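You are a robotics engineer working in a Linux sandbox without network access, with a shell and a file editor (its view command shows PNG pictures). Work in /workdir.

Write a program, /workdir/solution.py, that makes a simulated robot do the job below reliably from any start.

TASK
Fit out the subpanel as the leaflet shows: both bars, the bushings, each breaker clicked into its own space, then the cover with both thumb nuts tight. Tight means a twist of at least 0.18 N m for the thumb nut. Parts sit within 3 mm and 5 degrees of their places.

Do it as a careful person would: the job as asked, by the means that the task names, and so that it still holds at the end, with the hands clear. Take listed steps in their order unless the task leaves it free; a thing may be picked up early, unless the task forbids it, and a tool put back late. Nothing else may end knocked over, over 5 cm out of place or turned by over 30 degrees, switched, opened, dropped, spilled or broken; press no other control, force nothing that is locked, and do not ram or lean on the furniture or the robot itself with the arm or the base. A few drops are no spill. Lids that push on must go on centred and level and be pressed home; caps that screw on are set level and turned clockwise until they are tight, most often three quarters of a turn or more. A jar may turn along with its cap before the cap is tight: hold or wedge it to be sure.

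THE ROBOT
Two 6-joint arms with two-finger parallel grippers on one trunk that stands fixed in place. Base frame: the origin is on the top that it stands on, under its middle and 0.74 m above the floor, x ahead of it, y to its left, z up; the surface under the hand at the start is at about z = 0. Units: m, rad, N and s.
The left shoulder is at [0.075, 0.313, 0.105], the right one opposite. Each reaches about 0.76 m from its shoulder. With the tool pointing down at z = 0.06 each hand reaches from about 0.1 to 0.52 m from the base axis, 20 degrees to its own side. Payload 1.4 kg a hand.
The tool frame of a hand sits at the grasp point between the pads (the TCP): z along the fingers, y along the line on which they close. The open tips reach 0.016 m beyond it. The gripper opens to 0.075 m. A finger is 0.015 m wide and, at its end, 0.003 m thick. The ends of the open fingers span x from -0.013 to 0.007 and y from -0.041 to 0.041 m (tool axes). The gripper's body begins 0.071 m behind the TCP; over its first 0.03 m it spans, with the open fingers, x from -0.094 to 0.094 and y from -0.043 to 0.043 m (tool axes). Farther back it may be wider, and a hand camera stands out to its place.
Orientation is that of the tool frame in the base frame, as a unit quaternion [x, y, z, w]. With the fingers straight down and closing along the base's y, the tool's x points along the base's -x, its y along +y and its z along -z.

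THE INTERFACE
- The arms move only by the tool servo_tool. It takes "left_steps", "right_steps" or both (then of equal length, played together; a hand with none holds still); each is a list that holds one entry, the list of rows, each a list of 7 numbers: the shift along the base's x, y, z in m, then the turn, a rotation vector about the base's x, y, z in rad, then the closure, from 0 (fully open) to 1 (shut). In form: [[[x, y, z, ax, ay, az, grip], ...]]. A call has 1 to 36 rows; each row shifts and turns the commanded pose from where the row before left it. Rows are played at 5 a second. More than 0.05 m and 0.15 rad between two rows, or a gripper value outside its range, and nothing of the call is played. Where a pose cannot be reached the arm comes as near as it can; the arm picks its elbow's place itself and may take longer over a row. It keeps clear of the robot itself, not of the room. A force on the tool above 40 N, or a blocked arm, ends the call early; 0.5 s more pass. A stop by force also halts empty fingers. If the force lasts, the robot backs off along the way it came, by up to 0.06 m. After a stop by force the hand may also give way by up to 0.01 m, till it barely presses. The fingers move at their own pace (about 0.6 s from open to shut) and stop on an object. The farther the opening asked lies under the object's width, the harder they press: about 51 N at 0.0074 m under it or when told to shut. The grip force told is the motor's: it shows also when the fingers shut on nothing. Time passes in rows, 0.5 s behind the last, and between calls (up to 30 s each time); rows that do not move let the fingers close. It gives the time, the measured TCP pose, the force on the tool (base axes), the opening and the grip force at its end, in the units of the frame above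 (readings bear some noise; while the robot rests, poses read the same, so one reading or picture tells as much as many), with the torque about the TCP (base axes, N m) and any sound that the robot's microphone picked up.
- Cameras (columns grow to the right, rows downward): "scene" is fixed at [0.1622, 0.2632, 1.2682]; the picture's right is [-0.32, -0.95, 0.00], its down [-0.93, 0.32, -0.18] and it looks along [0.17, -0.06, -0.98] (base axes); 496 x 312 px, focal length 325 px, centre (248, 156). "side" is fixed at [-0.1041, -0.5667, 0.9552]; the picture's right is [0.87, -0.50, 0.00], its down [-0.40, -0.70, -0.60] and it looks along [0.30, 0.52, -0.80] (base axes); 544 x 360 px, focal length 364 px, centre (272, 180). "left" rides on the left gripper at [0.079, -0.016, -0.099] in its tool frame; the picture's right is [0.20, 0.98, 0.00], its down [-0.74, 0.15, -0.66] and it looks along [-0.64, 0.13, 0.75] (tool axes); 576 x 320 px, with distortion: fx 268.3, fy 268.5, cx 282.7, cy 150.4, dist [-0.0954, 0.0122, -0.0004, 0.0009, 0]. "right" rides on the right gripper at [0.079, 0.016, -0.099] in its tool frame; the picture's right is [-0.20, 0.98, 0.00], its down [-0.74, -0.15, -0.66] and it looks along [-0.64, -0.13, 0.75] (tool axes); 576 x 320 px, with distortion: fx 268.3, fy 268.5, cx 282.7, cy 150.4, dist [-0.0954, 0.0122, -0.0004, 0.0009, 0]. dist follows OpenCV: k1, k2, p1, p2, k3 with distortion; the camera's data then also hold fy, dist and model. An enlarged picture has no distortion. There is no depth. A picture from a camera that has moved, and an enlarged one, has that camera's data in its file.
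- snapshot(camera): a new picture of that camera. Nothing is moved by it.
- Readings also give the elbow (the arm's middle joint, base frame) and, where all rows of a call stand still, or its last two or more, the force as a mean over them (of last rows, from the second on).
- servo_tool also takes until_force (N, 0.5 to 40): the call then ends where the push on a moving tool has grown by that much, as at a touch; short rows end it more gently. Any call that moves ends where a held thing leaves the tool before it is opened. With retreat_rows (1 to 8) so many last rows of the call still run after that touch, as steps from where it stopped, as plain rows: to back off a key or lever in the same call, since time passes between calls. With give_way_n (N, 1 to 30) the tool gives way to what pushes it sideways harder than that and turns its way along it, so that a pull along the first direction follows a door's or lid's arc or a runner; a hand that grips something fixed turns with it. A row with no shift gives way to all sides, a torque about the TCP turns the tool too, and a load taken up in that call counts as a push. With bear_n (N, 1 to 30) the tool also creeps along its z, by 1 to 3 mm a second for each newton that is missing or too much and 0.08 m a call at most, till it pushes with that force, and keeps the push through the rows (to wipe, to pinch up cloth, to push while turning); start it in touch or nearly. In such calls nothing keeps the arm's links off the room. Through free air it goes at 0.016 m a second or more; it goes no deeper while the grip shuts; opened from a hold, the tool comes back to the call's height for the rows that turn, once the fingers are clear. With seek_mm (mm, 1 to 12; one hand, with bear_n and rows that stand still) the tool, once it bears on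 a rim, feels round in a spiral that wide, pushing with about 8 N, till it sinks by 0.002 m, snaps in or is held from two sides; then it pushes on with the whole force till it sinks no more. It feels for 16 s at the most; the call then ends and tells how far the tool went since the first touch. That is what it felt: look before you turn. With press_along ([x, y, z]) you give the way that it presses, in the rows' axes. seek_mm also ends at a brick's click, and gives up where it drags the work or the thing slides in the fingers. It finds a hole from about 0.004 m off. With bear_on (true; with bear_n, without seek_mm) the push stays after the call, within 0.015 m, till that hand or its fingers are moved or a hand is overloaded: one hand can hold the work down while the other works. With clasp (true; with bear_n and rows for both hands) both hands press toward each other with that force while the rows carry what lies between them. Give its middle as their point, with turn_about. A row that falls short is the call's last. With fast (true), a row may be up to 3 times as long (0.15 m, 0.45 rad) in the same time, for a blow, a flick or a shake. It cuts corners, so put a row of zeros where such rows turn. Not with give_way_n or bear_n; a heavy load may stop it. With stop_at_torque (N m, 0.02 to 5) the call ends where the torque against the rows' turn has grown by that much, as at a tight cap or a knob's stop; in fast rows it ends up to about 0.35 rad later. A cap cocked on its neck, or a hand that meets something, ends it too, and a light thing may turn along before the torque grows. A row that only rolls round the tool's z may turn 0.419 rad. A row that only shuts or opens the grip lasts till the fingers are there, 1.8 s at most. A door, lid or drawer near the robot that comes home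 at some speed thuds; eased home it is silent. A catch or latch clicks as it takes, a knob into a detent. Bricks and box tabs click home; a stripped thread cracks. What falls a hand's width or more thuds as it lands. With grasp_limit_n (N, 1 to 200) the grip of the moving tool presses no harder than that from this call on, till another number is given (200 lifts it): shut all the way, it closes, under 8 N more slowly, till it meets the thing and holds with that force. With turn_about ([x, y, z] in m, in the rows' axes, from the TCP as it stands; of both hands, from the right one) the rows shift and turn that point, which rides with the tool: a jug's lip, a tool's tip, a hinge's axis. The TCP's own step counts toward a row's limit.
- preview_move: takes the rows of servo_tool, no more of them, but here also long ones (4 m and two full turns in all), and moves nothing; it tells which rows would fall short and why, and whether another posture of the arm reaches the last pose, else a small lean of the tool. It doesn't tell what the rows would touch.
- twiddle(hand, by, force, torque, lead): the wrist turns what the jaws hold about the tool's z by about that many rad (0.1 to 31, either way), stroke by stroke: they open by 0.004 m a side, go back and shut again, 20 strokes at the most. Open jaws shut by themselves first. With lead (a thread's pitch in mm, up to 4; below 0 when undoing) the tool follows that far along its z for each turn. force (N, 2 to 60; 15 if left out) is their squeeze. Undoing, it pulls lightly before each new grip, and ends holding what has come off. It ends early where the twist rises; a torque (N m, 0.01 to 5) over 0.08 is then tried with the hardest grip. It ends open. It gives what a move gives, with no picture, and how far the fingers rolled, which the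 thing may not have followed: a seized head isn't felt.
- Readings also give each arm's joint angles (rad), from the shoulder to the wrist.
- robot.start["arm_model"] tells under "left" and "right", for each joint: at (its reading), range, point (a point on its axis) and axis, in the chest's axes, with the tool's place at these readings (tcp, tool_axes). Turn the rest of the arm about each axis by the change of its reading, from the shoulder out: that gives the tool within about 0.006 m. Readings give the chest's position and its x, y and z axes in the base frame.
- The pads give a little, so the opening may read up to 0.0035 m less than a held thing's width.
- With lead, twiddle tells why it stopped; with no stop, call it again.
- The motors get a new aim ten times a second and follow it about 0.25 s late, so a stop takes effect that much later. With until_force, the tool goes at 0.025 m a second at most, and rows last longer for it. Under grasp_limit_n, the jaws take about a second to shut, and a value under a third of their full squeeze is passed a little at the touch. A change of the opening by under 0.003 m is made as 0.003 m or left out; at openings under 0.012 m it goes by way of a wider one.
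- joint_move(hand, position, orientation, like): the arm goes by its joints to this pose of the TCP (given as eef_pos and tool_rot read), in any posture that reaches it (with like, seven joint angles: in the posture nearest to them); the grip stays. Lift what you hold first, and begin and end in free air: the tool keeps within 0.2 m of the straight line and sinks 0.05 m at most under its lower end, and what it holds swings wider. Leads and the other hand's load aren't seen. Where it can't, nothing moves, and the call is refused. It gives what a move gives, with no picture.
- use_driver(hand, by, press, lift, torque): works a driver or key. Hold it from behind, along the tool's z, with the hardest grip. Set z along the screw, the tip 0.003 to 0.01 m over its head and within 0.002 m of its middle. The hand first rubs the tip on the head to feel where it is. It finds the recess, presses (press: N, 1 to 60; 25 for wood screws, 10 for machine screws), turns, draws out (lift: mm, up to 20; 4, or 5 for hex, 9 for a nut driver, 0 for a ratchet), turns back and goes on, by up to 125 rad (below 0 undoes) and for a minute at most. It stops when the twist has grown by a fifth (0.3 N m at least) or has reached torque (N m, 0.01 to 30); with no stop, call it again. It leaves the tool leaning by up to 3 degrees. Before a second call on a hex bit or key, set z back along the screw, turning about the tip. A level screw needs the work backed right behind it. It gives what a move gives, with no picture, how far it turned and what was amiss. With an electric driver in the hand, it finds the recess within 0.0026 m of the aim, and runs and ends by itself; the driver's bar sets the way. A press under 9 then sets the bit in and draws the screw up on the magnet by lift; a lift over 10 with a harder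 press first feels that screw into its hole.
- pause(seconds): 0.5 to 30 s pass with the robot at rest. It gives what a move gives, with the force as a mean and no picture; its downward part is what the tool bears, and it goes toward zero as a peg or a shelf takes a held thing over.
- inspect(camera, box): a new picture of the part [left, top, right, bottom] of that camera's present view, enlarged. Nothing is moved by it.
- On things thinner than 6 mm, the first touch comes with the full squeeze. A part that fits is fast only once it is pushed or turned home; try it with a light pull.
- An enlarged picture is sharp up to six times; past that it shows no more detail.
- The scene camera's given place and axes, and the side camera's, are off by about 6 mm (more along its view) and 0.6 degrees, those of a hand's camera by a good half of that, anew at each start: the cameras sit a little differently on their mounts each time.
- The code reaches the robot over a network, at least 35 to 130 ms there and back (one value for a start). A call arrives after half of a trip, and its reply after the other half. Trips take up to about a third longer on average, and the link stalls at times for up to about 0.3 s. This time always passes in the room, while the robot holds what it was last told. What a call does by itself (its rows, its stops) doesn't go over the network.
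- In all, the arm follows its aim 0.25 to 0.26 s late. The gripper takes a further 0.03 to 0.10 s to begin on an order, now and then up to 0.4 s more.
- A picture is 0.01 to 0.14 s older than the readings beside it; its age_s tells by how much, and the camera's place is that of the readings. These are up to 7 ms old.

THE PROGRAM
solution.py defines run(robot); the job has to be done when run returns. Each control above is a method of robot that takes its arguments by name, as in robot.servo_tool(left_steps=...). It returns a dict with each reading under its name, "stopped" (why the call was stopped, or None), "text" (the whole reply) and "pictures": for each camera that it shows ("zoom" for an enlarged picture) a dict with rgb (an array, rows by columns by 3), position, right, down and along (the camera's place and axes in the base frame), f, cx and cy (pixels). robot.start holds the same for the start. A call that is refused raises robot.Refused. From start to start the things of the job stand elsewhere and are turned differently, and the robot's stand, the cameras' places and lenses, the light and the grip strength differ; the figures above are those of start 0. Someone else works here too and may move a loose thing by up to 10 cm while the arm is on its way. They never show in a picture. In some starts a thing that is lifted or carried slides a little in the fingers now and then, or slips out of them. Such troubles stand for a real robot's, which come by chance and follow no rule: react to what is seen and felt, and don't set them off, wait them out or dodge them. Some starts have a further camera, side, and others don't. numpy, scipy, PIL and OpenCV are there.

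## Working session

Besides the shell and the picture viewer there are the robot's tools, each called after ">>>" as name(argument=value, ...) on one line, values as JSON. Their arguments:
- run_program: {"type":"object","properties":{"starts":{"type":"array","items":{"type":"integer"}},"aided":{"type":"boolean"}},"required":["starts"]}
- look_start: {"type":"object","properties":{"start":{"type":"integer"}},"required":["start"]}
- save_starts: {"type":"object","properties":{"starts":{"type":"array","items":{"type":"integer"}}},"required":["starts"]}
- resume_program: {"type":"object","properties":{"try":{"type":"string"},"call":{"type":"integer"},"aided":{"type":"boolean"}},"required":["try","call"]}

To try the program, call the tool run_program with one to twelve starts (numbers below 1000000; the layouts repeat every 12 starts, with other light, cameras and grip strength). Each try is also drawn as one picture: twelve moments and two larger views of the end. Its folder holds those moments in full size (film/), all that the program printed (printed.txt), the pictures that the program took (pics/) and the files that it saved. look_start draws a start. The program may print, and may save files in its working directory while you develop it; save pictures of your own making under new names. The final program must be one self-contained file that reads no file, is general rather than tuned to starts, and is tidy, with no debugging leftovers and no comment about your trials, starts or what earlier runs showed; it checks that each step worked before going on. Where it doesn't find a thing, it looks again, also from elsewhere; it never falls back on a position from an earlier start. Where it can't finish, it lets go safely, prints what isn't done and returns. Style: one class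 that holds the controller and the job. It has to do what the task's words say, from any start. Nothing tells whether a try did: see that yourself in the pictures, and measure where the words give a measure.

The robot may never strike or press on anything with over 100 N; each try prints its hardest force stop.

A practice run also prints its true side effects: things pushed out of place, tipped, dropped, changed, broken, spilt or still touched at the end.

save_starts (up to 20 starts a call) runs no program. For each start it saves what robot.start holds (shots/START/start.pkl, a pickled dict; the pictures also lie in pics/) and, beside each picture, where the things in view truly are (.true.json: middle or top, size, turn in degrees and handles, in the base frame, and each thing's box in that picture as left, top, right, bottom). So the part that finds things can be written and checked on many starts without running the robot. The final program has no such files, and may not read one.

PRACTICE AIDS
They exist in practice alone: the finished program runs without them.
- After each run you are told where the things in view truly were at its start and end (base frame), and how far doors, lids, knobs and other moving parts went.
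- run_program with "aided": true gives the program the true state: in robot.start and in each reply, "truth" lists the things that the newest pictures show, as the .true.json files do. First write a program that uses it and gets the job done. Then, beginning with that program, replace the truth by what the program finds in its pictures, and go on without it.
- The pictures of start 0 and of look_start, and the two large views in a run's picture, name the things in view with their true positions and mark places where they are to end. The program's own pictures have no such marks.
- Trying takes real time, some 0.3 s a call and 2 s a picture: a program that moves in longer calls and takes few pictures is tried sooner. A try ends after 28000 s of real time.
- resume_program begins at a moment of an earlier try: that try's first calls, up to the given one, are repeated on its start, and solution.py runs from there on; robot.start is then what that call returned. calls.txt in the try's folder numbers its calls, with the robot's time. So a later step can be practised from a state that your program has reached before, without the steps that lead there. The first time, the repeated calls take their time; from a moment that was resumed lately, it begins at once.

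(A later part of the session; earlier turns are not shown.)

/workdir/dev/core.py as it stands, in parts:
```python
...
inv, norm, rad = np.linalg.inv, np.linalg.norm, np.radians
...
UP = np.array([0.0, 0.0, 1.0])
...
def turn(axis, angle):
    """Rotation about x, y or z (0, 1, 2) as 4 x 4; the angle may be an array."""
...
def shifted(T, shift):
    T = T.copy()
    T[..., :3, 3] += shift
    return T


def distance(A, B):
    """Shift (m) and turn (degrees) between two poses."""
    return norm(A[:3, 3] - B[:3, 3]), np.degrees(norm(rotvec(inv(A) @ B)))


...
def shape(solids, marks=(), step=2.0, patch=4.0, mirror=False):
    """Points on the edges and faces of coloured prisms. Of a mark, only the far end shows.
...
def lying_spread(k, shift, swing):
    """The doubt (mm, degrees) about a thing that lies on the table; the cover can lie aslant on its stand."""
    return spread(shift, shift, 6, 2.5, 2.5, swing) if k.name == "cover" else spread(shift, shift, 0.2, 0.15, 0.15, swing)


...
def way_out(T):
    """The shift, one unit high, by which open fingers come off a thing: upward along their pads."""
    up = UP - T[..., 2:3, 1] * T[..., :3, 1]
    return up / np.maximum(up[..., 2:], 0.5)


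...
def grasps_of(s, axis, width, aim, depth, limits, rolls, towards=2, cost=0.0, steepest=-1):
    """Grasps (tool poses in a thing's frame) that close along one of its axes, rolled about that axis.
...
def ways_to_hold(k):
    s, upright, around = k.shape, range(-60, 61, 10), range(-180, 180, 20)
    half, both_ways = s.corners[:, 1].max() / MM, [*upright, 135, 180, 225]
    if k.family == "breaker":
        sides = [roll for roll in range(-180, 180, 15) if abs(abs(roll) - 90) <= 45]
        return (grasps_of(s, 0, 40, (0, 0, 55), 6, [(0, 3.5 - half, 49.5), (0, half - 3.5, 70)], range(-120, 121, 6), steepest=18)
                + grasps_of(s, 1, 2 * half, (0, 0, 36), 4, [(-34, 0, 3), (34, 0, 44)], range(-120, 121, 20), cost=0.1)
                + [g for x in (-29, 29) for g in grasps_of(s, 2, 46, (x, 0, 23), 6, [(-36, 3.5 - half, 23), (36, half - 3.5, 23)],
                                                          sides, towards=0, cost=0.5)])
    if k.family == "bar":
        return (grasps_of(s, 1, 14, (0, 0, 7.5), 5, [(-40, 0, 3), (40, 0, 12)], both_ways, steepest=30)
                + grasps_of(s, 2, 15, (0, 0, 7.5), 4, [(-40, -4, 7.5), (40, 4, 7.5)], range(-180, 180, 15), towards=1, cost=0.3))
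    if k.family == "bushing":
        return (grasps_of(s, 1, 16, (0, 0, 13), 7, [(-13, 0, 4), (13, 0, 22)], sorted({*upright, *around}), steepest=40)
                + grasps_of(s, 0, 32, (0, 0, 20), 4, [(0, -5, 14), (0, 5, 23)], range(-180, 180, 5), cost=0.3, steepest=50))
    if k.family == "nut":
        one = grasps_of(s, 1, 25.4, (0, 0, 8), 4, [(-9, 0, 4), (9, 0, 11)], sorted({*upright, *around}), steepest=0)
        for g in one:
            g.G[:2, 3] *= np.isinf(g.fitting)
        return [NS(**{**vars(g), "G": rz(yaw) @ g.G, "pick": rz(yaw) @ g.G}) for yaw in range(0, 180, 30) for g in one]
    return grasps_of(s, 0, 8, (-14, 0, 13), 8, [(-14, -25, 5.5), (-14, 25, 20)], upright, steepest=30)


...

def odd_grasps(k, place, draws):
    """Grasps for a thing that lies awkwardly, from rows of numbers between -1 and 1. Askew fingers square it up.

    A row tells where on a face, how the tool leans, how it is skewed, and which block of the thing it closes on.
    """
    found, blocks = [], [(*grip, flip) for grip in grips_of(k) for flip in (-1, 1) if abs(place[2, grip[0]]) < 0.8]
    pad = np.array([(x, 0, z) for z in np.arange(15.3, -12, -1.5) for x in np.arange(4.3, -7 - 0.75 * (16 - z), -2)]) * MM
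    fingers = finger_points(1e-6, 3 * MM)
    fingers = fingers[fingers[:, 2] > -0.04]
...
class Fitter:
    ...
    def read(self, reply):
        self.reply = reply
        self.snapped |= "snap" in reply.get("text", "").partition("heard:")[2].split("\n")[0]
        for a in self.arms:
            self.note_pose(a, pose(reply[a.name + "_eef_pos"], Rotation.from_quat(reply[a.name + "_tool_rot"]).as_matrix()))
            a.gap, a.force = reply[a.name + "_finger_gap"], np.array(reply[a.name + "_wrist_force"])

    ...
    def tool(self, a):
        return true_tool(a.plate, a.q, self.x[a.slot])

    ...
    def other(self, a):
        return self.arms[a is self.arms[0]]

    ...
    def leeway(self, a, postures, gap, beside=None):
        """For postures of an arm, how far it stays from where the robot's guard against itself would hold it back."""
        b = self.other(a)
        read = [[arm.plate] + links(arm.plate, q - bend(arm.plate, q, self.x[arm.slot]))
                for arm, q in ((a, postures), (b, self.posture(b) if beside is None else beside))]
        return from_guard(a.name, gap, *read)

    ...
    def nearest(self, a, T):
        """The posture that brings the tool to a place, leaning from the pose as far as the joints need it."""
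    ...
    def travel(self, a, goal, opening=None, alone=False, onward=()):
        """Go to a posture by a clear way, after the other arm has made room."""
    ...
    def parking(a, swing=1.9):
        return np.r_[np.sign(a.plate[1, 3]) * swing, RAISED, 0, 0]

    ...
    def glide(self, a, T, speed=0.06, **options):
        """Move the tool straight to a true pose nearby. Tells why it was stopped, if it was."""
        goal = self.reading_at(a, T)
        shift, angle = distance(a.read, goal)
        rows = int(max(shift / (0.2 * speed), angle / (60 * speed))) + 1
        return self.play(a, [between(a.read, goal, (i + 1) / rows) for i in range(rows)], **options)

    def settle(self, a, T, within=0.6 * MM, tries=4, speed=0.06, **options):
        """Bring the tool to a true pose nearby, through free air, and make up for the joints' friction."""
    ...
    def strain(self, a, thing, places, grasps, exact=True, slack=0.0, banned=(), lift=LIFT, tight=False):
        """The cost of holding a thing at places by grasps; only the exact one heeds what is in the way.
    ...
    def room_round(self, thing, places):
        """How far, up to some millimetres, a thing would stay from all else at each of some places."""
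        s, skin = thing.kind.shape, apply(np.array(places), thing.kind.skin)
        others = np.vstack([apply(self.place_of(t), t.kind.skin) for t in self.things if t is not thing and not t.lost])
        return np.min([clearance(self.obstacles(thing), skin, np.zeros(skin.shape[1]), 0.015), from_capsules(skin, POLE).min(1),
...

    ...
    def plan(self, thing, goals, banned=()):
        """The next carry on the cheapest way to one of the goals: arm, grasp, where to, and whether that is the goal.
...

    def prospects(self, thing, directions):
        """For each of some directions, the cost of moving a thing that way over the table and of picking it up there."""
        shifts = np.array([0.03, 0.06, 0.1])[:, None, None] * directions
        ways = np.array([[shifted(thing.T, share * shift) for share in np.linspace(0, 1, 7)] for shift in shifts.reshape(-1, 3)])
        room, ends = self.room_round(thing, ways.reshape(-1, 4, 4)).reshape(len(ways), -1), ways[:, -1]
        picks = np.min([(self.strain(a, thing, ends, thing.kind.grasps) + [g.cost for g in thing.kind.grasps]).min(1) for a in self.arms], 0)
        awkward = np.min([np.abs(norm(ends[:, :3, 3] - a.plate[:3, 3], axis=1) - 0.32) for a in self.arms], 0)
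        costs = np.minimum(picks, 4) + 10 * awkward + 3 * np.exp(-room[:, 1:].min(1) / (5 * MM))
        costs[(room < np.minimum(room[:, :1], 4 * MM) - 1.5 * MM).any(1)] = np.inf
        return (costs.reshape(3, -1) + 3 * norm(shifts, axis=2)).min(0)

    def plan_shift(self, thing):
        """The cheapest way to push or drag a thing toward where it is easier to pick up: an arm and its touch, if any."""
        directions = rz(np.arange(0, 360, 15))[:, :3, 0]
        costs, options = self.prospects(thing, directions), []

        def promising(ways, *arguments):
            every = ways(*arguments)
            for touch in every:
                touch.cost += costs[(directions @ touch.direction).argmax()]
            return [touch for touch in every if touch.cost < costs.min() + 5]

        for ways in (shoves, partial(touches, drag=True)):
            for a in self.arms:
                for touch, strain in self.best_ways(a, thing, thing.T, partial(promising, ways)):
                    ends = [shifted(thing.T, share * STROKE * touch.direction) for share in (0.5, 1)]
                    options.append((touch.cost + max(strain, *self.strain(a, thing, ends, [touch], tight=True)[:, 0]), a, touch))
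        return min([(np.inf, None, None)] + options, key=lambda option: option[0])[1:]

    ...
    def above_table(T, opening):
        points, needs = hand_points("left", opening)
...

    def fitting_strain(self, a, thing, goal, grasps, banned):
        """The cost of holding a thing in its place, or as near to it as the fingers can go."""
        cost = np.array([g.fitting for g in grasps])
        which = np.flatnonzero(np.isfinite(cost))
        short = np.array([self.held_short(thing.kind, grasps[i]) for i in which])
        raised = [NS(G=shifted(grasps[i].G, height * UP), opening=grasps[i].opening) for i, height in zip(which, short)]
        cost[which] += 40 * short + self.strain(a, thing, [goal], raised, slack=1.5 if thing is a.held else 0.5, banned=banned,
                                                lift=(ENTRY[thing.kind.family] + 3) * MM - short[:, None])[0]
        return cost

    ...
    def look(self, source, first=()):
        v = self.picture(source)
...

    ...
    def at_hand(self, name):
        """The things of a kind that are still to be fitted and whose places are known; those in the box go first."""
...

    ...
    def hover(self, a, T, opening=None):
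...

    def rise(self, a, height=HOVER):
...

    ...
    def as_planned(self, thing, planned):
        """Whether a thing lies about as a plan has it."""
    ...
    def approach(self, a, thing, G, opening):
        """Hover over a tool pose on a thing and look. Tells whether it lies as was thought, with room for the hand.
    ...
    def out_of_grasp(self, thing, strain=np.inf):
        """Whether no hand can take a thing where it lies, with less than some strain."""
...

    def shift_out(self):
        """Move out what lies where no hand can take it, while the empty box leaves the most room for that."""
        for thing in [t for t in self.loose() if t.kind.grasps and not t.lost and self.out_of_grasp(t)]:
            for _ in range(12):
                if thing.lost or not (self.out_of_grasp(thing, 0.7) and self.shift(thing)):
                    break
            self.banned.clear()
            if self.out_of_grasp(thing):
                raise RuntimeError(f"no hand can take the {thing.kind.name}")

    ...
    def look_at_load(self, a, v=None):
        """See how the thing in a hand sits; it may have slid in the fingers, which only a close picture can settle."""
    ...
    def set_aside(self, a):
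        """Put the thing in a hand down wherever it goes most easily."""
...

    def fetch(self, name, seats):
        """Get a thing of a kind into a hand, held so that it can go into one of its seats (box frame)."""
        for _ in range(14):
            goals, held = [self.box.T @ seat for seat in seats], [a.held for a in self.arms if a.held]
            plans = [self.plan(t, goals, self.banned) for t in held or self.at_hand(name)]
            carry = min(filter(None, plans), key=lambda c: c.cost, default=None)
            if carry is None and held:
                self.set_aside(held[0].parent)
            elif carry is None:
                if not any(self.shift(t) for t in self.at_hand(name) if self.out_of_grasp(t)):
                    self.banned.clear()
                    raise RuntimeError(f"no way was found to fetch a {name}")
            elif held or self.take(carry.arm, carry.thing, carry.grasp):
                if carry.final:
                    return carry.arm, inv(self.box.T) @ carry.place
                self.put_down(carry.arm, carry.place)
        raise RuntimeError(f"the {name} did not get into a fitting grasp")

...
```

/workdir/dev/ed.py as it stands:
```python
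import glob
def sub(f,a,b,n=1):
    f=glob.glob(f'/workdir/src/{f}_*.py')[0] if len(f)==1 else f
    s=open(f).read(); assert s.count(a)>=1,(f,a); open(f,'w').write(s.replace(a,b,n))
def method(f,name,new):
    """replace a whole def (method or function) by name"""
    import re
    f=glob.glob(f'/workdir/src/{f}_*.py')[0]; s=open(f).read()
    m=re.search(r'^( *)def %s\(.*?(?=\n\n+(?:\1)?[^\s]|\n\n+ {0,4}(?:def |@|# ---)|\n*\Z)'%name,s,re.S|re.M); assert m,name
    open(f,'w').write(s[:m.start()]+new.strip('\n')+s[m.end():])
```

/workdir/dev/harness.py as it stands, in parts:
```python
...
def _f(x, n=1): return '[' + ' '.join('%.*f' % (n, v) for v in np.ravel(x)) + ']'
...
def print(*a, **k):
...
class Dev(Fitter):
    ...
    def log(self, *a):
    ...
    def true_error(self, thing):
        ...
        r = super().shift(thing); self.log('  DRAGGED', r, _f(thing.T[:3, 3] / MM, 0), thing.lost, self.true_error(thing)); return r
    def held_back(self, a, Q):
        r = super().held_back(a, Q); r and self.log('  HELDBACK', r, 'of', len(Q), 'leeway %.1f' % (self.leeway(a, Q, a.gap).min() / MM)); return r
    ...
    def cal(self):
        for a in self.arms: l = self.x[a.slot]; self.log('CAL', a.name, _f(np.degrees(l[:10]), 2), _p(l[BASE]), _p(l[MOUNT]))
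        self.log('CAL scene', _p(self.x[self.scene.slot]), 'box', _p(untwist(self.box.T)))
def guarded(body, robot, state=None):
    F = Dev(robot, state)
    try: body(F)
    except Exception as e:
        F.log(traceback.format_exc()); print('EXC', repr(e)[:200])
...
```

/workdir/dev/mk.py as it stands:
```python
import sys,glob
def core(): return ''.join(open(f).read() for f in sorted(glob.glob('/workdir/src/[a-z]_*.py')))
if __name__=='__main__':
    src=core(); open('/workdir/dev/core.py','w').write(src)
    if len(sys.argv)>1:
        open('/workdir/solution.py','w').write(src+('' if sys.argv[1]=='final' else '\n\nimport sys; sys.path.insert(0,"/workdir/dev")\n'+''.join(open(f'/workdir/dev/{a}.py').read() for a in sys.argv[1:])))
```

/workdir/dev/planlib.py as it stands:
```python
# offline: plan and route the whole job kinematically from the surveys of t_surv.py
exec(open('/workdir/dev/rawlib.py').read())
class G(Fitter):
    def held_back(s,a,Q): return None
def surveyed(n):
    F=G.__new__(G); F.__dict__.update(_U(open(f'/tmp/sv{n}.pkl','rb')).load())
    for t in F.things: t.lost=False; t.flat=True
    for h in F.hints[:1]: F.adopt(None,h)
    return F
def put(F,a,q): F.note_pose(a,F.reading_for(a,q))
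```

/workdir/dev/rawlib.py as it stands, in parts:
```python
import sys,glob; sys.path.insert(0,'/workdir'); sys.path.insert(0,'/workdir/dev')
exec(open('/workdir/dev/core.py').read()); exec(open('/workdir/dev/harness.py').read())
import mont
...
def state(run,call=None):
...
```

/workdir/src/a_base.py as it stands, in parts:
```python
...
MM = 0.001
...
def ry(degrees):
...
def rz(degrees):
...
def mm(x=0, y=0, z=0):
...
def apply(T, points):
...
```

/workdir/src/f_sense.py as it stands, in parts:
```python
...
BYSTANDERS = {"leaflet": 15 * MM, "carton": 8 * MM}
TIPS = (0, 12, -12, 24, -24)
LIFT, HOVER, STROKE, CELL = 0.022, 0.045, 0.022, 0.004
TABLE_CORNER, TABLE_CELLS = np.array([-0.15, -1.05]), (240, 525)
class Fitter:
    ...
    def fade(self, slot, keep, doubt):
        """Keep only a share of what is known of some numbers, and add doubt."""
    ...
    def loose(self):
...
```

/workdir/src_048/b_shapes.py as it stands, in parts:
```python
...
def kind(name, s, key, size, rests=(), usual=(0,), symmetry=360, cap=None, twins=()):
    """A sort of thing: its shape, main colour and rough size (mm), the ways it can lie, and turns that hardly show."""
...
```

>>> run_program(starts=[238,262,298,214], aided=true)

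```text
start 238: the program ran to its end; ended at 375 s after 182 calls; force stops 0; side effects: none; picture: runs/053_start238/film.png
truly, at the start (base frame, m): neutral bar middle [0.352, 0.245, 0.008], turned 142.0 degrees; ground bar middle [0.574, -0.039, 0.008], turned -7.0 degrees; cable bushing middle [0.511, 0.014, 0.013], turned 105.0 degrees; cable bushing middle [0.42, -0.367, 0.013], turned -109.0 degrees; cable bushing middle [0.449, -0.287, 0.013], turned 121.0 degrees; subpanel cover middle [0.235, 0.011, 0.02], turned -167.0 degrees; orange double breaker middle [0.212, -0.808, 0.025], turned -131.0 degrees; yellow breaker middle [0.292, -0.503, 0.012], turned 175.0 degrees; white breaker middle [0.396, -0.644, 0.012], turned 84.0 degrees; blue breaker middle [0.296, -0.595, 0.012], turned 98.0 degrees; yellow breaker middle [0.355, -0.799, 0.012], turned -64.0 degrees; yellow breaker middle [0.117, -0.697, 0.012], turned 175.0 degrees; white breaker middle [0.099, -0.557, 0.012], turned -104.0 degrees; thumb nut middle [0.123, -0.373, 0.008], turned 149.0 degrees; thumb nut middle [0.43, -0.487, 0.008], turned 102.0 degrees
truly, at the end (base frame, m): neutral bar middle [0.352, 0.245, 0.008], turned 142.0 degrees; ground bar middle [0.574, -0.039, 0.008], turned -7.0 degrees; cable bushing middle [0.511, 0.014, 0.013], turned 105.0 degrees; cable bushing middle [0.42, -0.367, 0.013], turned -109.0 degrees; cable bushing middle [0.449, -0.287, 0.013], turned 121.0 degrees; subpanel cover middle [0.235, 0.011, 0.02], turned -167.0 degrees; orange double breaker middle [0.212, -0.808, 0.025], turned -131.0 degrees; yellow breaker middle [0.292, -0.503, 0.012], turned 175.0 degrees; white breaker middle [0.396, -0.644, 0.012],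 turned 84.0 degrees; blue breaker middle [0.296, -0.595, 0.012], turned 98.0 degrees; yellow breaker middle [0.355, -0.799, 0.012], turned -64.0 degrees; yellow breaker middle [0.117, -0.697, 0.012], turned 175.0 degrees; white breaker middle [0.099, -0.557, 0.012], turned -104.0 degrees; thumb nut middle [0.118, -0.387, 0.013], turned -174.0 degrees; thumb nut middle [0.43, -0.487, 0.008], turned 102.0 degrees
> [431 -491 -0] False grasp 0.1 true-err [1 -4 -1] tilt 0 t 375
> [120 -391 0] True grasp inf true-err [2 -4 -5] tilt 90 t 375

start 262: the program ran to its end; ended at 219 s after 101 calls; force stops 0; side effects: none; picture: runs/053_start262/film.png
truly, at the start (base frame, m): neutral bar middle [0.352, 0.245, 0.008], turned 142.0 degrees; ground bar middle [0.574, -0.039, 0.008], turned -7.0 degrees; cable bushing middle [0.511, 0.014, 0.013], turned 105.0 degrees; cable bushing middle [0.42, -0.367, 0.013], turned -109.0 degrees; cable bushing middle [0.449, -0.287, 0.013], turned 121.0 degrees; subpanel cover middle [0.235, 0.011, 0.02], turned -167.0 degrees; orange double breaker middle [0.212, -0.808, 0.025], turned -131.0 degrees; yellow breaker middle [0.292, -0.503, 0.012], turned 175.0 degrees; white breaker middle [0.396, -0.644, 0.012], turned 84.0 degrees; blue breaker middle [0.296, -0.595, 0.012], turned 98.0 degrees; yellow breaker middle [0.355, -0.799, 0.012], turned -64.0 degrees; yellow breaker middle [0.117, -0.697, 0.012], turned 175.0 degrees; white breaker middle [0.099, -0.557, 0.012], turned -104.0 degrees; thumb nut middle [0.123, -0.373, 0.008], turned 149.0 degrees; thumb nut middle [0.43, -0.487, 0.008], turned 102.0 degrees
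truly, at the end (base frame, m): neutral bar middle [0.352, 0.245, 0.008], turned 142.0 degrees; ground bar middle [0.574, -0.039, 0.008], turned -7.0 degrees; cable bushing middle [0.511, 0.014, 0.013], turned 105.0 degrees; cable bushing middle [0.42, -0.367, 0.013], turned -109.0 degrees; cable bushing middle [0.449, -0.287, 0.013], turned 121.0 degrees; subpanel cover middle [0.235, 0.011, 0.02], turned -167.0 degrees; orange double breaker middle [0.212, -0.808, 0.025], turned -131.0 degrees; yellow breaker middle [0.292, -0.503, 0.012], turned 175.0 degrees; white breaker middle [0.396, -0.644, 0.012], turned 84.0 degrees; blue breaker middle [0.296, -0.595, 0.012], turned 98.0 degrees; yellow breaker middle [0.355, -0.799, 0.012], turned -64.0 degrees; yellow breaker middle [0.117, -0.697, 0.012], turned 175.0 degrees; white breaker middle [0.099, -0.557, 0.012], turned -104.0 degrees; thumb nut middle [0.116, -0.438, 0.008], turned 149.0 degrees; thumb nut middle [0.43, -0.487, 0.008], turned 102.0 degrees
> [431 -486 0] False grasp 0.1 true-err [1 1 -0] tilt 0 t 219
> [124 -370 0] True grasp inf true-err [8 68 -0] tilt 0 t 219

start 298: the program ran to its end; ended at 395 s after 228 calls; force stops 0; side effects: none; picture: runs/053_start298/film.png
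truly, at the start (base frame, m): neutral bar middle [0.352, 0.245, 0.008], turned 142.0 degrees; ground bar middle [0.574, -0.039, 0.008], turned -7.0 degrees; cable bushing middle [0.511, 0.014, 0.013], turned 105.0 degrees; cable bushing middle [0.42, -0.367, 0.013], turned -109.0 degrees; cable bushing middle [0.449, -0.287, 0.013], turned 121.0 degrees; subpanel cover middle [0.235, 0.011, 0.02], turned -167.0 degrees; orange double breaker middle [0.212, -0.808, 0.025], turned -131.0 degrees; yellow breaker middle [0.292, -0.503, 0.012], turned 175.0 degrees; white breaker middle [0.396, -0.644, 0.012], turned 84.0 degrees; blue breaker middle [0.296, -0.595, 0.012], turned 98.0 degrees; yellow breaker middle [0.355, -0.799, 0.012], turned -64.0 degrees; yellow breaker middle [0.117, -0.697, 0.012], turned 175.0 degrees; white breaker middle [0.099, -0.557, 0.012], turned -104.0 degrees; thumb nut middle [0.123, -0.373, 0.008], turned 149.0 degrees; thumb nut middle [0.43, -0.487, 0.008], turned 102.0 degrees
truly, at the end (base frame, m): neutral bar middle [0.352, 0.245, 0.008], turned 142.0 degrees; ground bar middle [0.574, -0.039, 0.008], turned -7.0 degrees; cable bushing middle [0.511, 0.014, 0.013], turned 105.0 degrees; cable bushing middle [0.42, -0.367, 0.013], turned -109.0 degrees; cable bushing middle [0.449, -0.287, 0.013], turned 121.0 degrees; subpanel cover middle [0.235, 0.011, 0.02], turned -167.0 degrees; orange double breaker middle [0.212, -0.808, 0.025], turned -131.0 degrees; yellow breaker middle [0.292, -0.503, 0.012], turned 175.0 degrees; white breaker middle [0.396, -0.644, 0.012], turned 84.0 degrees; blue breaker middle [0.296, -0.595, 0.012], turned 98.0 degrees; yellow breaker middle [0.355, -0.799, 0.012], turned -64.0 degrees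; yellow breaker middle [0.117, -0.697, 0.012], turned 175.0 degrees; white breaker middle [0.099, -0.557, 0.012], turned -104.0 degrees; thumb nut middle [0.118, -0.4, 0.008], turned 153.0 degrees; thumb nut middle [0.43, -0.487, 0.008], turned 102.0 degrees
> [431 -489 -0] False grasp 0.1 true-err [1 -2 -1] tilt 0 t 395
> [119 -402 0] False grasp 1.2 true-err [1 -1 -0] tilt 0 t 395

start 214: the program ran to its end; ended at 433 s after 211 calls; force stops 0; side effects: none; picture: runs/053_start214/film.png
truly, at the start (base frame, m): neutral bar middle [0.352, 0.245, 0.008], turned 142.0 degrees; ground bar middle [0.574, -0.039, 0.008], turned -7.0 degrees; cable bushing middle [0.511, 0.014, 0.013], turned 105.0 degrees; cable bushing middle [0.42, -0.367, 0.013], turned -109.0 degrees; cable bushing middle [0.449, -0.287, 0.013], turned 121.0 degrees; subpanel cover middle [0.235, 0.011, 0.02], turned -167.0 degrees; orange double breaker middle [0.212, -0.808, 0.025], turned -131.0 degrees; yellow breaker middle [0.292, -0.503, 0.012], turned 175.0 degrees; white breaker middle [0.396, -0.644, 0.012], turned 84.0 degrees; blue breaker middle [0.296, -0.595, 0.012], turned 98.0 degrees; yellow breaker middle [0.355, -0.799, 0.012], turned -64.0 degrees; yellow breaker middle [0.117, -0.697, 0.012], turned 175.0 degrees; white breaker middle [0.099, -0.557, 0.012], turned -104.0 degrees; thumb nut middle [0.123, -0.373, 0.008], turned 149.0 degrees; thumb nut middle [0.43, -0.487, 0.008], turned 102.0 degrees
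truly, at the end (base frame, m): neutral bar middle [0.352, 0.245, 0.008], turned 142.0 degrees; ground bar middle [0.574, -0.039, 0.008], turned -7.0 degrees; cable bushing middle [0.511, 0.014, 0.013], turned 105.0 degrees; cable bushing middle [0.42, -0.367, 0.013], turned -109.0 degrees; cable bushing middle [0.449, -0.287, 0.013], turned 121.0 degrees; subpanel cover middle [0.235, 0.011, 0.02], turned -167.0 degrees; orange double breaker middle [0.212, -0.808, 0.025], turned -131.0 degrees; yellow breaker middle [0.292, -0.503, 0.012], turned 175.0 degrees; white breaker middle [0.396, -0.644, 0.012], turned 84.0 degrees; blue breaker middle [0.296, -0.595, 0.012], turned 98.0 degrees; yellow breaker middle [0.355, -0.799, 0.012], turned -64.0 degrees; yellow breaker middle [0.117, -0.697, 0.012], turned 175.0 degrees; white breaker middle [0.099, -0.557, 0.012], turned -104.0 degrees; thumb nut middle [0.115, -0.402, 0.008], turned 150.0 degrees; thumb nut middle [0.43, -0.487, 0.008], turned 102.0 degrees
> [433 -487 -0] False grasp 0.1 true-err [3 -0 -1] tilt 0 t 433
> [117 -401 0] False grasp 1.0 true-err [2 1 -0] tilt 0 t 433
```

```bash
cd /workdir/runs; for s in 053*; do echo "== $s"; grep -E "DRAG|TROUBLE|HELDBACK" $s/log.txt | cut -c1-130 | sed 's/DRAG nut right//; s/!! TROUBLE getting at the things RuntimeError//; s/False true-err//'; done
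```

```text
== 053_start214
  95   199  top [125 -372 -0] [0.1 -1.0 0.0] z [-0.07 -0.09 -0.99] open 0 cost 4.18
 124   247   DRAGGED True [125 -372 0]  [2 1 -0] tilt 0
 124   247  top [125 -372 0] [-0.1 -1.0 0.0] z [0.18 -0.19 -0.97] open 75 cost 4.74
 126   257   HELDBACK 1 of 11 leeway -2.9
 126   257 ('the right arm finds no clear way')
 127   258  top [125 -372 0] [0.1 -1.0 0.0] z [-0.05 -0.05 -1.00] open 0 cost 4.22
 152   298   DRAGGED True [127 -373 0]  [2 0 -0] tilt 0
 152   298  top [127 -373 0] [-0.1 -1.0 0.0] z [-0.07 0.08 -0.99] open 0 cost 4.97
 177   327   DRAGGED True [124 -386 0]  [2 1 -0] tilt 0
 177   327  side [124 -386 0] [-0.4 -0.9 0.0] z [-0.07 -0.17 -0.98] open 36 cost 2.44
 181   340   HELDBACK 1 of 28 leeway -3.5
 181   340 ('the right arm finds no clear way')
 181   340  top [124 -386 0] [0.1 -1.0 0.0] z [-0.04 -0.13 -0.99] open 0 cost 4.04
 183   361   HELDBACK 1 of 22 leeway -0.2
 183   361 ('the right arm finds no clear way')
 183   361  side [124 -386 0] [-0.1 -1.0 0.0] z [0.03 -0.04 -1.00] open 40 cost 2.01
 185   382   HELDBACK 1 of 22 leeway -2.4
 185   382 ('the right arm finds no clear way')
 185   382  top [124 -386 0] [-0.4 -0.9 0.0] z [-0.09 -0.09 -0.99] open 0 cost 4.48
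 208   421   DRAGGED True [117 -401 0]  [2 1 -0] tilt 0
 208   421  side [117 -401 0] [-0.1 -1.0 0.0] z [-0.07 -0.24 -0.97] open 47 cost 2.06
 210   432   HELDBACK 1 of 19 leeway 0.2
 210   432 ('the right arm finds no clear way')
== 053_start238
  95   195  top [123 -376 0] [-0.1 -1.0 0.0] z [-0.08 -0.12 -0.99] open 0 cost 4.14
 120   240   DRAGGED True [118 -372 0]  [1 -3 -0] tilt 0
 120   240  top [118 -372 0] [0.0 -1.0 0.0] z [-0.18 -0.13 -0.97] open 0 cost 5.75
 125   250   HELDBACK 1 of 1 leeway -1.5
 125   250   DRAGGED True [117 -372 0]  [0 -3 -0] tilt 0
 125   250   DRAGGED False [117 -372 0]  [0 -3 -0] tilt 0
 125   250 ('no hand can take the nut')
 126   261   DRAGGED False [117 -372 0]  [0 -3 -0] tilt 0
 126   261 ('no hand can take the nut')
 126   261  top [117 -372 0] [-0.0 -1.0 0.0] z [-0.10 -0.09 -0.99] open 0 cost 5.18
 151   310   DRAGGED True [118 -372 0]  [1 -3 -0] tilt 0
 151   310  top [118 -372 0] [-0.0 -1.0 0.0] z [-0.17 -0.02 -0.98] open 0 cost 5.49
 152   310   HELDBACK 1 of 11 leeway -1.9
 152   310 ('the right arm finds no clear way')
 153   319   DRAGGED False [118 -372 0]  [1 -3 -0] tilt 0
 153   319 ('no hand can take the nut')
 153   319   DRAGGED False [118 -372 0]  [1 -3 -0] tilt 0
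 153   319 ('no hand can take the nut')
 153   319  top [118 -372 0] [0.1 -1.0 0.0] z [-0.18 -0.15 -0.97] open 0 cost 5.52
 181   371   DRAGGED True [120 -391 0] True true-err [2 -4 -5] tilt 90
 181   371 ('no hand can take the nut')
== 053_start262
  95   188  top [124 -370 0] [-0.0 -1.0 0.0] z [0.04 0.05 -1.00] open 0 cost 5.21
 100   218 ('the nut is not where it was')
== 053_start298
  96   196  top [124 -374 -0] [0.1 -1.0 0.0] z [0.19 -0.13 -0.97] open 75 cost 4.76
 124   242   DRAGGED True [125 -378 0]  [1 -1 -0] tilt 0
 124   242  top [125 -378 0] [-0.0 -1.0 0.0] z [-0.02 -0.02 -1.00] open 0 cost 4.45
 148   270   DRAGGED True [125 -378 0]  [1 -0 -0] tilt 0
 148   270  top [125 -378 0] [-0.1 -1.0 0.0] z [-0.02 -0.16 -0.99] open 0 cost 4.03
 153   281   HELDBACK 1 of 1 leeway -2.0
 153   281   DRAGGED True [125 -378 0]  [1 -0 -0] tilt 0
 153   281  top [125 -378 0] [-0.1 -1.0 0.0] z [-0.09 -0.03 -1.00] open 0 cost 4.30
 178   309   DRAGGED True [125 -382 0]  [1 -0 -0] tilt 0
 178   309  top [125 -382 0] [0.1 -1.0 0.0] z [-0.02 -0.11 -0.99] open 0 cost 3.87
 206   338   DRAGGED True [126 -387 0]  [1 -1 -0] tilt 0
 206   338  side [126 -387 0] [0.0 -1.0 0.0] z [0.06 0.02 -1.00] open 44 cost 2.03
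 208   349   HELDBACK 1 of 21 leeway -1.4
 208   349 ('the right arm finds no clear way')
 209   350  side [126 -387 0] [-0.2 -1.0 0.0] z [-0.13 -0.16 -0.98] open 37 cost 2.25
 225   383   DRAGGED True [119 -402 0]  [1 -1 -0] tilt 0
 225   383  side [119 -402 0] [-0.1 -1.0 0.0] z [-0.07 -0.19 -0.98] open 36 cost 1.87
 227   394   HELDBACK 1 of 11 leeway 1.6
 227   394 ('the right arm finds no clear way')
```

```bash
cd /workdir/runs; f() { awk -v a=$2 -v b=$3 '$1>=a && $1<=b' $1/log.txt | grep -E " mv " | sed -E 's/ +/ /g; s/mv r //; s/gap.*//' | cut -d' ' -f4- ; echo; }; f 053_start214 104 123; f 053_start238 103 119;  f 053_start298 131 147
```

```text
2 [123.0 -364.7 39.0] miss [-0.4 1.7 3.5][0.2 0.3 0.1] F [-0 -0 1] 
1 [123.3 -366.9 35.3] miss [-0.3 -0.7 0.0][-0.2 -0.1 -0.2] F [1 -0 1] 
2 [123.2 -366.5 33.8] miss [-0.4 -0.2 3.4][-0.0 -0.1 -0.0] F [1 -1 1] 
1 [123.2 -366.4 33.8] miss [0.0 0.1 1.5][0.0 0.0 -0.0] F [0 0 0] 
1 [123.2 -366.4 33.8] miss [0.0 0.0 1.5][0.0 0.0 -0.0] F [0 0 0] 
1 [123.2 -366.4 33.8] miss [0.0 0.0 1.5][0.0 0.0 -0.0] F [1 0 1] 
1 [123.2 -366.4 33.7] miss [0.0 0.0 1.4][0.0 0.0 -0.0] F [0 0 0] 
1 [123.2 -366.4 33.7] miss [0.0 0.0 1.5][0.0 0.0 -0.0] F [-0 -1 2] 
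1 [123.4 -369.3 32.6] miss [-0.3 -0.1 0.5][-0.2 -0.0 -0.2] F [1 -0 -0] 
1 [123.7 -370.8 32.0] miss [-0.1 1.4 0.9][0.0 -0.0 0.0] F [-0 1 -0] 
1 [123.6 -370.9 31.9] miss [-0.3 2.9 1.4][-0.0 0.2 -0.0] F [-0 1 -0] 
1 [123.6 -370.9 31.9] miss [-0.3 3.0 1.5][-0.0 -0.0 -0.0] F [-1 2 -1] 
1 [123.6 -370.9 31.9] miss [-0.3 3.0 1.5][-0.0 -0.0 -0.0] F [-0 -0 -1] 
1 [123.6 -370.9 31.9] miss [-0.3 3.0 1.5][-0.0 -0.0 -0.0] F [-1 -0 -1] 
1 [123.6 -370.9 31.9] miss [-0.3 3.0 1.5][-0.0 -0.0 -0.0] F [0 1 1] 
1 [123.6 -370.9 31.9] miss [-0.3 3.0 1.5][-0.0 -0.0 -0.0] F [-0 1 1] 
1 [123.6 -371.0 31.9] miss [-0.3 2.9 1.5][-0.0 -0.0 -0.0] F [0 0 -0] 
1 [123.7 -371.0 31.9] miss [-0.2 3.0 1.5][-0.0 -0.0 -0.0] F [0 1 -0] 
1 [123.8 -371.9 38.9] miss [0.1 -0.8 -0.9][-0.3 -0.2 0.0] F [1 -0 -1] 
3 [129.0 -371.7 83.9] miss [2.4 0.3 -0.1][0.1 -0.1 0.5] F [-0 -0 -1] 

2 [127.0 -372.7 53.9] miss [-0.7 0.1 0.3][0.2 0.4 -0.1] F [-0 -1 -0] 
2 [126.7 -372.0 35.6] miss [0.8 0.8 0.1][-0.2 -0.1 -0.0] F [-1 -0 1] 
2 [125.6 -372.8 31.5] miss [-0.6 -0.1 1.1][-0.2 -0.0 -0.3] F [1 0 3] 
1 [125.6 -372.0 30.6] miss [0.1 0.8 0.5][0.3 0.2 -0.0] F [1 0 10] 
1 [125.4 -372.7 30.6] miss [-0.4 2.1 -1.1][0.6 -0.2 0.1] F [0 1 8] 
1 [125.6 -373.8 31.2] miss [0.2 1.8 -0.1][0.6 -0.1 -0.1] F [0 4 2] 
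1 [125.7 -373.5 31.0] miss [0.2 0.3 1.2][0.2 0.2 0.1] F [-0 2 7] 
1 [125.6 -374.0 31.0] miss [-0.2 2.4 0.0][0.4 -0.3 -0.1] F [0 2 8] 
1 [125.5 -376.1 31.2] miss [-0.2 0.7 -0.2][0.5 0.0 0.1] F [0 3 2] 
1 [125.6 -376.3 30.8] miss [0.2 2.7 0.9][0.6 -0.1 0.1] F [1 4 10] 
1 [125.8 -376.8 30.8] miss [0.2 2.5 -1.1][0.5 -0.2 -0.1] F [1 5 8] 
1 [125.8 -378.0 30.8] miss [-0.0 1.7 -0.6][0.5 0.2 -0.0] F [1 4 6] 
1 [125.5 -378.9 30.8] miss [-0.4 2.0 0.1][0.4 -0.2 0.0] F [1 4 6] 
1 [125.1 -381.1 30.7] miss [-0.3 0.7 0.2][0.2 0.1 0.1] F [0 4 6] 
1 [125.9 -392.3 30.3] miss [0.9 -8.5 0.5][-2.0 0.1 0.0] F [0 2 10] 
1 [125.9 -400.3 35.4] miss [0.1 -8.1 -2.2][-2.2 0.1 -0.1] F [0 1 -1] 
3 [128.8 -403.1 80.8] miss [0.3 -2.7 0.6][-0.5 0.1 0.3] F [-1 1 -0] 

2 [126.6 -371.2 53.3] miss [-0.3 0.9 0.1][0.0 0.3 -0.1] F [0 -1 1] 
2 [126.8 -371.8 34.8] miss [0.5 0.2 -0.4][-0.1 0.0 -0.0] F [-0 1 -2] 
2 [127.0 -372.5 31.6] miss [0.5 -0.5 1.5][-0.1 -0.3 0.0] F [-0 -0 1] 
1 [126.7 -372.8 31.4] miss [-0.4 -0.3 1.3][-0.0 -0.0 -0.2] F [0 1 5] 
1 [126.7 -373.4 31.3] miss [-0.1 2.3 0.3][0.7 0.1 -0.0] F [0 0 9] 
1 [126.7 -373.9 31.3] miss [0.0 2.5 -0.8][0.6 -0.1 0.1] F [1 2 4] 
1 [127.1 -373.5 31.1] miss [0.4 0.4 0.7][0.2 0.1 0.2] F [-1 1 10] 
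1 [127.0 -374.2 31.3] miss [-0.2 2.3 -1.0][0.5 -0.2 -0.2] F [0 3 5] 
1 [127.0 -376.2 31.4] miss [0.0 1.0 0.8][0.2 -0.0 -0.2] F [1 2 2] 
1 [127.0 -376.3 31.4] miss [0.1 2.9 1.5][0.0 -0.0 -0.0] F [0 2 3] 
1 [127.0 -376.3 31.3] miss [0.1 2.9 1.3][-0.1 -0.1 0.0] F [1 3 3] 
1 [126.9 -376.3 31.2] miss [-0.1 3.0 1.1][0.1 -0.1 0.2] F [1 2 5] 
1 [126.9 -376.3 31.2] miss [0.1 3.0 0.7][0.0 -0.0 -0.0] F [0 2 6] 
1 [126.8 -376.2 31.2] miss [0.0 3.1 0.3][0.0 -0.0 -0.0] F [0 2 6] 
1 [127.0 -377.0 31.3] miss [0.2 2.2 0.5][0.6 -0.1 0.0] F [2 2 6] 
1 [127.1 -386.2 35.8] miss [0.2 -9.3 -2.9][-2.0 0.4 -0.2] F [1 1 -1] 
3 [127.7 -388.9 81.0] miss [-0.1 -2.9 0.4][-0.7 -0.2 0.1] F [1 -0 -1] 
```

```bash
cd /workdir/dev; export OMP_NUM_THREADS=1 OPENBLAS_NUM_THREADS=1; sed -n '/^def bar_/,/^def /p' ../src/b_shapes.py | head -14; grep -n '"bar"\|bar"' ../src/b_shapes.py ../src/a_base.py | head; cat > /tmp/t_poke.py <<'EOF'
exec(open('/workdir/dev/planlib.py').read())
F=state('53_214',state('53_214','all')[0]); F.__class__=G; F.banned=[]
nut=min((t for t in F.things if t.kind.name=='nut'),key=lambda t:t.T[0,3]); nut.T=F.box.T@mm(-122,-73,0)
bar=F.at_hand('neutral bar')[0]; s=bar.kind.shape; a=F.arms[1]
gs=[g for x in (-1,1) for g in grasps_of(s,1,14,(34*x,0,7.5),5,[(-44,0,3),(44,0,12)],[x*r for r in (20,30,40,45)])]
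print(len(gs),[F.above_table(g.G,g.opening) for g in gs[:8]])
d=np.array([0,-1.,0])
for slant in (40,50,60,75,90):
  for yaw in (-60,-30,0,30,60):
    T=rz(-90+yaw)@ry(-slant); c=apply(T,s.corners); T[2,3]=4*MM-c[:,2].min(); pts=apply(T,bar.kind.skin); low=pts[pts[:,2]<0.016]
    T[:2,3]=(nut.T[:3,3]-d*0.016-low.mean(0)*[1,0,0]-d*(low@d).max())[:2]
    st=F.strain(a,bar,[T],gs)[0]; i=st.argmin(); tool=T@gs[i].G; q=F.nearest(a,tool)[None]
    print(slant,yaw,'round %.0f'%(F.room_round(bar,[T])[0]/MM),_f(st[8:],1),'lee',_f(F.leeway(a,q,0.014,F.parking(F.other(a)))/MM,0),_f(tool[:3,3]/MM,0))
EOF
python3 /tmp/t_poke.py
```

```text
def bar_shape(colour):
    screws = [(prism(ring(x, 0, 2.9, 8), 15, 17.6), None) for x in range(-20, 21, 10)]
    holes = [(prism(ring(x, 0, 3.6), 0, 15), "dark") for x in (-32, 32)]
    holes += [(prism(ring(7.5, x, 2.2), 0, s * 7, 1), "dark") for x in range(-20, 21, 10) for s in (-1, 1)]
    return shape([(block(-45, 45, -7, 7, 0, 15), colour)] + screws, holes, step=1.5, patch=3.5, mirror=colour == "grey")


def nut_shape():
../src/b_shapes.py:196:    rests, body = [resting(s, turned) for turned in (np.eye(4), *rests)], 7.5 * MM * UP if "bar" in name else s.centre
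../src/b_shapes.py:213:    kind("ground bar", bar_shape("brass"), "brass", 30, SIDES, symmetry=180, twins=[rx(90), rx(180), rx(-90)]),
../src/b_shapes.py:214:    kind("neutral bar", bar_shape("grey"), "grey", 30, SIDES, symmetry=180, twins=[rx(90), rx(180), rx(-90)]),
../src/b_shapes.py:216:MASS = {"cover": 0.5, "breaker": 0.12, "bar": 0.1}
16 [np.True_, np.True_, np.True_, np.True_, np.True_, np.False_, np.True_, np.False_]
40 -60 round 2 [inf inf inf inf inf inf inf inf] lee [-14] [134 -342 22]
40 -30 round -0 [1.4 inf 0.6 inf 0.8 inf 0.9 inf] lee [5] [101 -389 73]
40 0 round 1 [0.2 inf 0.3 inf 0.4 inf 0.4 inf] lee [14] [127 -393 71]
40 30 round -2 [inf inf inf inf 0.6 inf 0.6 inf] lee [4] [152 -388 73]
40 60 round -4 [inf inf inf inf inf inf 0.7 inf] lee [2] [171 -371 73]
50 -60 round 3 [inf inf inf inf inf inf inf inf] lee [-6] [134 -341 20]
50 -30 round 1 [inf inf 1.6 inf 0.6 inf 0.5 inf] lee [10] [105 -381 82]
50 0 round 3 [0.6 inf 0.2 inf 0.2 inf 0.2 inf] lee [15] [126 -384 80]
50 30 round -1 [inf inf inf inf 1.6 inf 0.9 inf] lee [0] [147 -380 82]
50 60 round -2 [inf inf inf inf inf inf inf inf] lee [-40] [117 -341 20]
60 -60 round 3 [inf inf inf inf inf inf inf inf] lee [3] [135 -340 18]
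60 -30 round 2 [inf inf inf inf inf inf 1.5 inf] lee [-3] [111 -371 87]
60 0 round 2 [inf inf 0.9 inf 0.3 inf 0.2 inf] lee [16] [126 -377 87]
60 30 round -1 [inf inf inf inf inf inf inf inf] lee [-29] [121 -340 18]
60 60 round -1 [inf inf inf inf inf inf inf inf] lee [-29] [116 -343 18]
75 -60 round 3 [inf inf inf inf inf inf inf inf] lee [-0] [137 -340 14]
75 -30 round 3 [inf inf inf inf inf inf inf inf] lee [-27] [133 -335 14]
75 0 round 3 [inf inf inf inf inf inf inf inf] lee [-27] [127 -336 14]
75 30 round 1 [inf inf inf inf 1.3 inf 0.8 inf] lee [2] [131 -356 91]
75 60 round 3 [inf inf inf inf inf inf inf inf] lee [-42] [115 -342 14]
90 -60 round 3 [inf inf inf inf inf inf inf inf] lee [4] [136 -341 9]
90 -30 round 3 [inf inf inf inf inf inf inf inf] lee [-20] [132 -336 9]
90 0 round 3 [inf inf inf inf inf inf inf inf] lee [-27] [126 -337 9]
90 30 round 3 [inf inf inf inf inf inf inf inf] lee [-27] [119 -336 9]
90 60 round 3 [inf inf inf inf inf inf inf inf] lee [-38] [114 -341 9]
```

```bash
cd /workdir/dev; export OMP_NUM_THREADS=1 OPENBLAS_NUM_THREADS=1; cat > /tmp/e1.py <<'EOF'
import sys; sys.path.insert(0,'/workdir/dev')
from ed import *
sub('e','''range(-180, 180, 15), towards=1, cost=0.3))
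''','''range(-180, 180, 15), towards=1, cost=0.3)
                + [g for x in (-1, 1) for g in grasps_of(s, 1, 14, (34 * x, 0, 7.5), 5, [(-44, 0, 3), (44, 0, 12)], (20 * x, 33 * x), cost=0.6)])
''')
sub('e','''def odd_grasps(''','''def pokes(bar, k, place, direction):
    """Poses of a bar that slants down over a thing, with its end behind it and ready to draw it in a direction."""
    corners, found = apply(place, k.shape.corners), []
    for slant in (45, 52, 60):
        T = turn(2, np.arctan2(direction[1], direction[0])) @ ry(-slant)
        T = shifted(T, (5 * MM - apply(T, bar.shape.corners)[:, 2].min()) * UP + apply(place, k.shape.centre) * [1, 1, 0])
        edges = apply(T, bar.shape.edge)
        front = (edges[edges[:, 2] < corners[:, 2].max() + MM] @ direction).max()
        found.append(shifted(T, ((corners @ direction).min() - front - 4 * MM) * direction))
    return found


def odd_grasps(''')
sub('g','''        """The cost of holding a thing in its place, or as near to it as the fingers can go."""
        cost = np.array([g.fitting for g in grasps])
''','''        """The cost of holding a thing in its place, or as near to it as the fingers can go. Any grasp serves to poke."""
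        cost = np.array([g.fitting if goal[2, 2] > 0.9 else 0.0 for g in grasps])
''')
sub('g','''    def prospects(self, thing, directions):
        """For each of some directions, the cost of moving a thing that way over the table and of picking it up there."""
        shifts = np.array([0.03, 0.06, 0.1])[:, None, None] * directions
''','''    def prospects(self, thing):
        """For each direction, the cost of moving a thing that way over the table and of picking it up there."""
        shifts = np.array([0.03, 0.06, 0.1])[:, None, None] * DIRECTIONS
''')
sub('g','''        directions = rz(np.arange(0, 360, 15))[:, :3, 0]
        costs, options = self.prospects(thing, directions), []
''','''        costs, options = self.prospects(thing), []
''')
sub('g','costs[(directions @ touch.direction).argmax()]','costs[(DIRECTIONS @ touch.direction).argmax()]')
sub('f','''TIPS = (0, 12, -12, 24, -24)
''','''TIPS, DIRECTIONS = (0, 12, -12, 24, -24), rz(np.arange(0, 360, 15))[:, :3, 0]
''')
method('h','push','''
    def push(self, a, T, direction, length=STROKE):
        """Lower a fingertip, or what is held, behind a thing and push it. Tells how far it should have gone."""
        self.settle(a, shifted(T, 0.008 * way_out(T)), 1.0 * MM, 3, until_force=20)
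        self.settle(a, T, 1.0 * MM, 2)
        self.glide(a, shifted(T, length * direction), 0.03, until_force=15)
        gone = (self.tool(a) - T)[:3, 3] @ direction
        self.glide(a, shifted(T, (gone - 5 * MM) * direction))
        return gone - 3.5 * MM
''')
method('h','shift','''
    def follow(self, a, thing, shift):
        """Take a hand up from a thing that should have moved by some shift, and look. Tells whether it has moved."""
        before, thing.T = thing.T, shifted(thing.T, shift)
        self.fade(thing.slot, 1, lying_spread(thing.kind, 6, 10))
        self.rise(a)
        self.look(a, [thing])
        return distance(thing.T, before)[0] > 3 * MM

    def shift(self, thing):
        """Move a thing a short way toward where it is easier to pick up. Tells whether there was a way to try it."""
        a, touch = self.plan_shift(thing)
        if touch and self.approach(a, thing, touch.G, touch.opening):
            T = thing.T @ touch.G
            self.settle(a, shifted(T, LIFT * way_out(T)), 2.5 * MM, 2, until_force=22)
            if self.follow(a, thing, (self.drag if touch.on_top else self.push)(a, T, touch.direction) * touch.direction):
                self.banned.pop()
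        return touch is not None

    def poke(self, thing, bar):
        """Do the same with the end of a bar, which reaches into narrower places than the fingers."""
        planned, costs = thing.T, self.prospects(thing)
        goals = [T for direction in DIRECTIONS[costs < costs.min() + 0.5] for T in pokes(bar.kind, thing.kind, planned, direction)
                 if self.room_round(bar, [T])[0] > MM]
        if not goals or self.plan(bar, goals, self.banned) is None:
            return False
        a, seat = self.fetch(bar.kind.name, inv(self.box.T) @ np.array(goals))
        goal = self.box.T @ seat
        self.banned.append((a, goal @ inv(a.held.T)))
        self.hover(a, goal @ inv(a.held.T))
        self.look_at_load(a)
        self.look(a, [thing])
        if self.as_planned(thing, planned):
            T, direction = shifted(goal, (thing.T - planned)[:3, 3]) @ inv(a.held.T), DIRECTIONS[(DIRECTIONS @ goal[:3, 0]).argmax()]
            self.settle(a, shifted(T, LIFT * UP), 2.5 * MM, 2, until_force=22)
            self.follow(a, thing, self.push(a, T, direction, 3 * STROKE) * direction)
        self.banned.pop()
        return True
''')
method('h','shift_out','''
    def shift_out(self):
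        """Move out what lies where no hand can take it, while the box is empty and a bar can serve for that."""
        for thing in [t for t in self.loose() if t.kind.grasps and self.out_of_grasp(t)]:
            for _ in range(12):
                bars = [bar for bar in self.at_hand("neutral bar") if bar is not thing]
                if thing.lost or not (self.out_of_grasp(thing, 0.7) and (bars and self.poke(thing, bars[0]) or self.shift(thing))):
                    break
''')
EOF
python3 /tmp/e1.py; sed -n '/def check/,/def search/p' ../src/f_sense.py
```

```text
    def check(self, v, first=()):
        """Go over the things that a picture should show well. Those that it doesn't show count as lost."""
        read_colours(v)
        for thing in [self.box] * (self.box is not None) + list(first) + [t for t in self.loose() if t not in first]:
            centre = apply(thing.T, thing.kind.shape.centre)
            large = v.f * thing.kind.size / norm(centre - v.T[:3, 3]) > (12 if v.source is self.scene else 20)
            if large and (thing.flat or not thing.lost) and thing.kind.name not in BYSTANDERS and apply(inv(v.T), centre)[2] > 0.03:
                seen = self.observe(v, thing).seen
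                if seen:
                    thing.lost = False
                elif seen is not None and thing is not self.box:
                    self.lose(thing)

    def missing(self, name):
        return STOCK[name] - sum(t.kind.name == name and not t.lost for t in self.things)

    def search(self, v):
```

```bash
cd /workdir/dev; export OMP_NUM_THREADS=1 OPENBLAS_NUM_THREADS=1; cat > /tmp/e1.py <<'EOF'
import sys; sys.path.insert(0,'/workdir/dev')
from ed import *
sub('h','''        self.banned.pop()
        return True
''','''        self.banned.pop()
        self.set_aside(a)
        return True
''')
sub('h','''a bar can serve for that."""
''','''a bar can serve for that."""
        self.empty_hands()
''')
sub('h','''    def fetch(self''','''    def empty_hands(self):
        for a in self.arms:
            if a.held:
                self.set_aside(a)

    def fetch(self''')
sub('h','''        for a in self.arms:
            if a.held:
                self.set_aside(a)
        for a in self.arms:
            self.travel(a, self.parking(a), alone=True)
''','''        self.empty_hands()
        for a in self.arms:
            self.travel(a, self.parking(a), alone=True)
''')
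sub('/workdir/dev/harness.py','''    def held_back(''','''    def poke(self, thing, bar):
        self.log('POKE', _f(thing.T[:3, 3] / MM, 0)); r = super().poke(thing, bar); self.log('  DRAGGED poke', r, _f(thing.T[:3, 3] / MM, 0), thing.lost, self.true_error(thing)); return r
    def held_back(''')
EOF
python3 /tmp/e1.py; python3 mk.py harness x14 >/dev/null; cat > /tmp/t_poke.py <<'EOF'
exec(open('/workdir/dev/planlib.py').read())
F=state('53_214',state('53_214','all')[0]); F.__class__=G; F.banned=[]
thing=min((t for t in F.things if t.kind.name=='nut'),key=lambda t:t.T[0,3]); thing.T=F.box.T@mm(-122,-73,0)
bar=F.at_hand('neutral bar')[0]; costs=F.prospects(thing); print(_f(costs))
goals=[T for d in DIRECTIONS[costs<costs.min()+0.5] for T in pokes(bar.kind,thing.kind,thing.T,d)]
print(_f(F.room_round(bar,goals)/MM)); t=time.time(); c=F.plan(bar,goals); print(c.arm.name,c.cost,c.final,_f(c.place[:3,3]/MM),time.time()-t)
EOF
python3 /tmp/t_poke.py
```

```text
[inf inf inf inf inf 7.3 6.7 7.4 inf inf inf inf inf inf inf inf inf 2.8 1.9 6.9 inf inf inf inf]
[3.1 3.3 3.5]
left 3.3899466189393497 False [480.0 129.0 45.0] 0.557661771774292
```

```bash
cd /workdir/dev; export OMP_NUM_THREADS=1 OPENBLAS_NUM_THREADS=1; cat >> /tmp/t_poke.py <<'EOF'
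gs=bar.kind.grasps
for goal in goals:
    st=F.fitting_strain(F.arms[1],bar,goal,gs,[]); print([(i,round(st[i],1),bool(F.above_table(gs[i].G,gs[i].opening))) for i in np.flatnonzero(np.isfinite(st))], len(gs))
print(_f(c.place[:3,:3]))
EOF
python3 /tmp/t_poke.py | sed 's/np.int64//g; s/np.float64//g'
```

```text
[inf inf inf inf inf 7.3 6.7 7.4 inf inf inf inf inf inf inf inf inf 2.8 1.9 6.9 inf inf inf inf]
[3.1 3.3 3.5]
left 3.3899466189393497 False [480.0 129.0 45.0] 0.5183134078979492
[((84), (0.2), True), ((86), (0.2), True)] 88
[((84), (0.8), True), ((86), (0.2), True)] 88
[((42), (1.6), False), ((86), (0.6), True)] 88
[0.0 -1.0 -0.0 0.0 0.0 -1.0 1.0 0.0 0.0]
```

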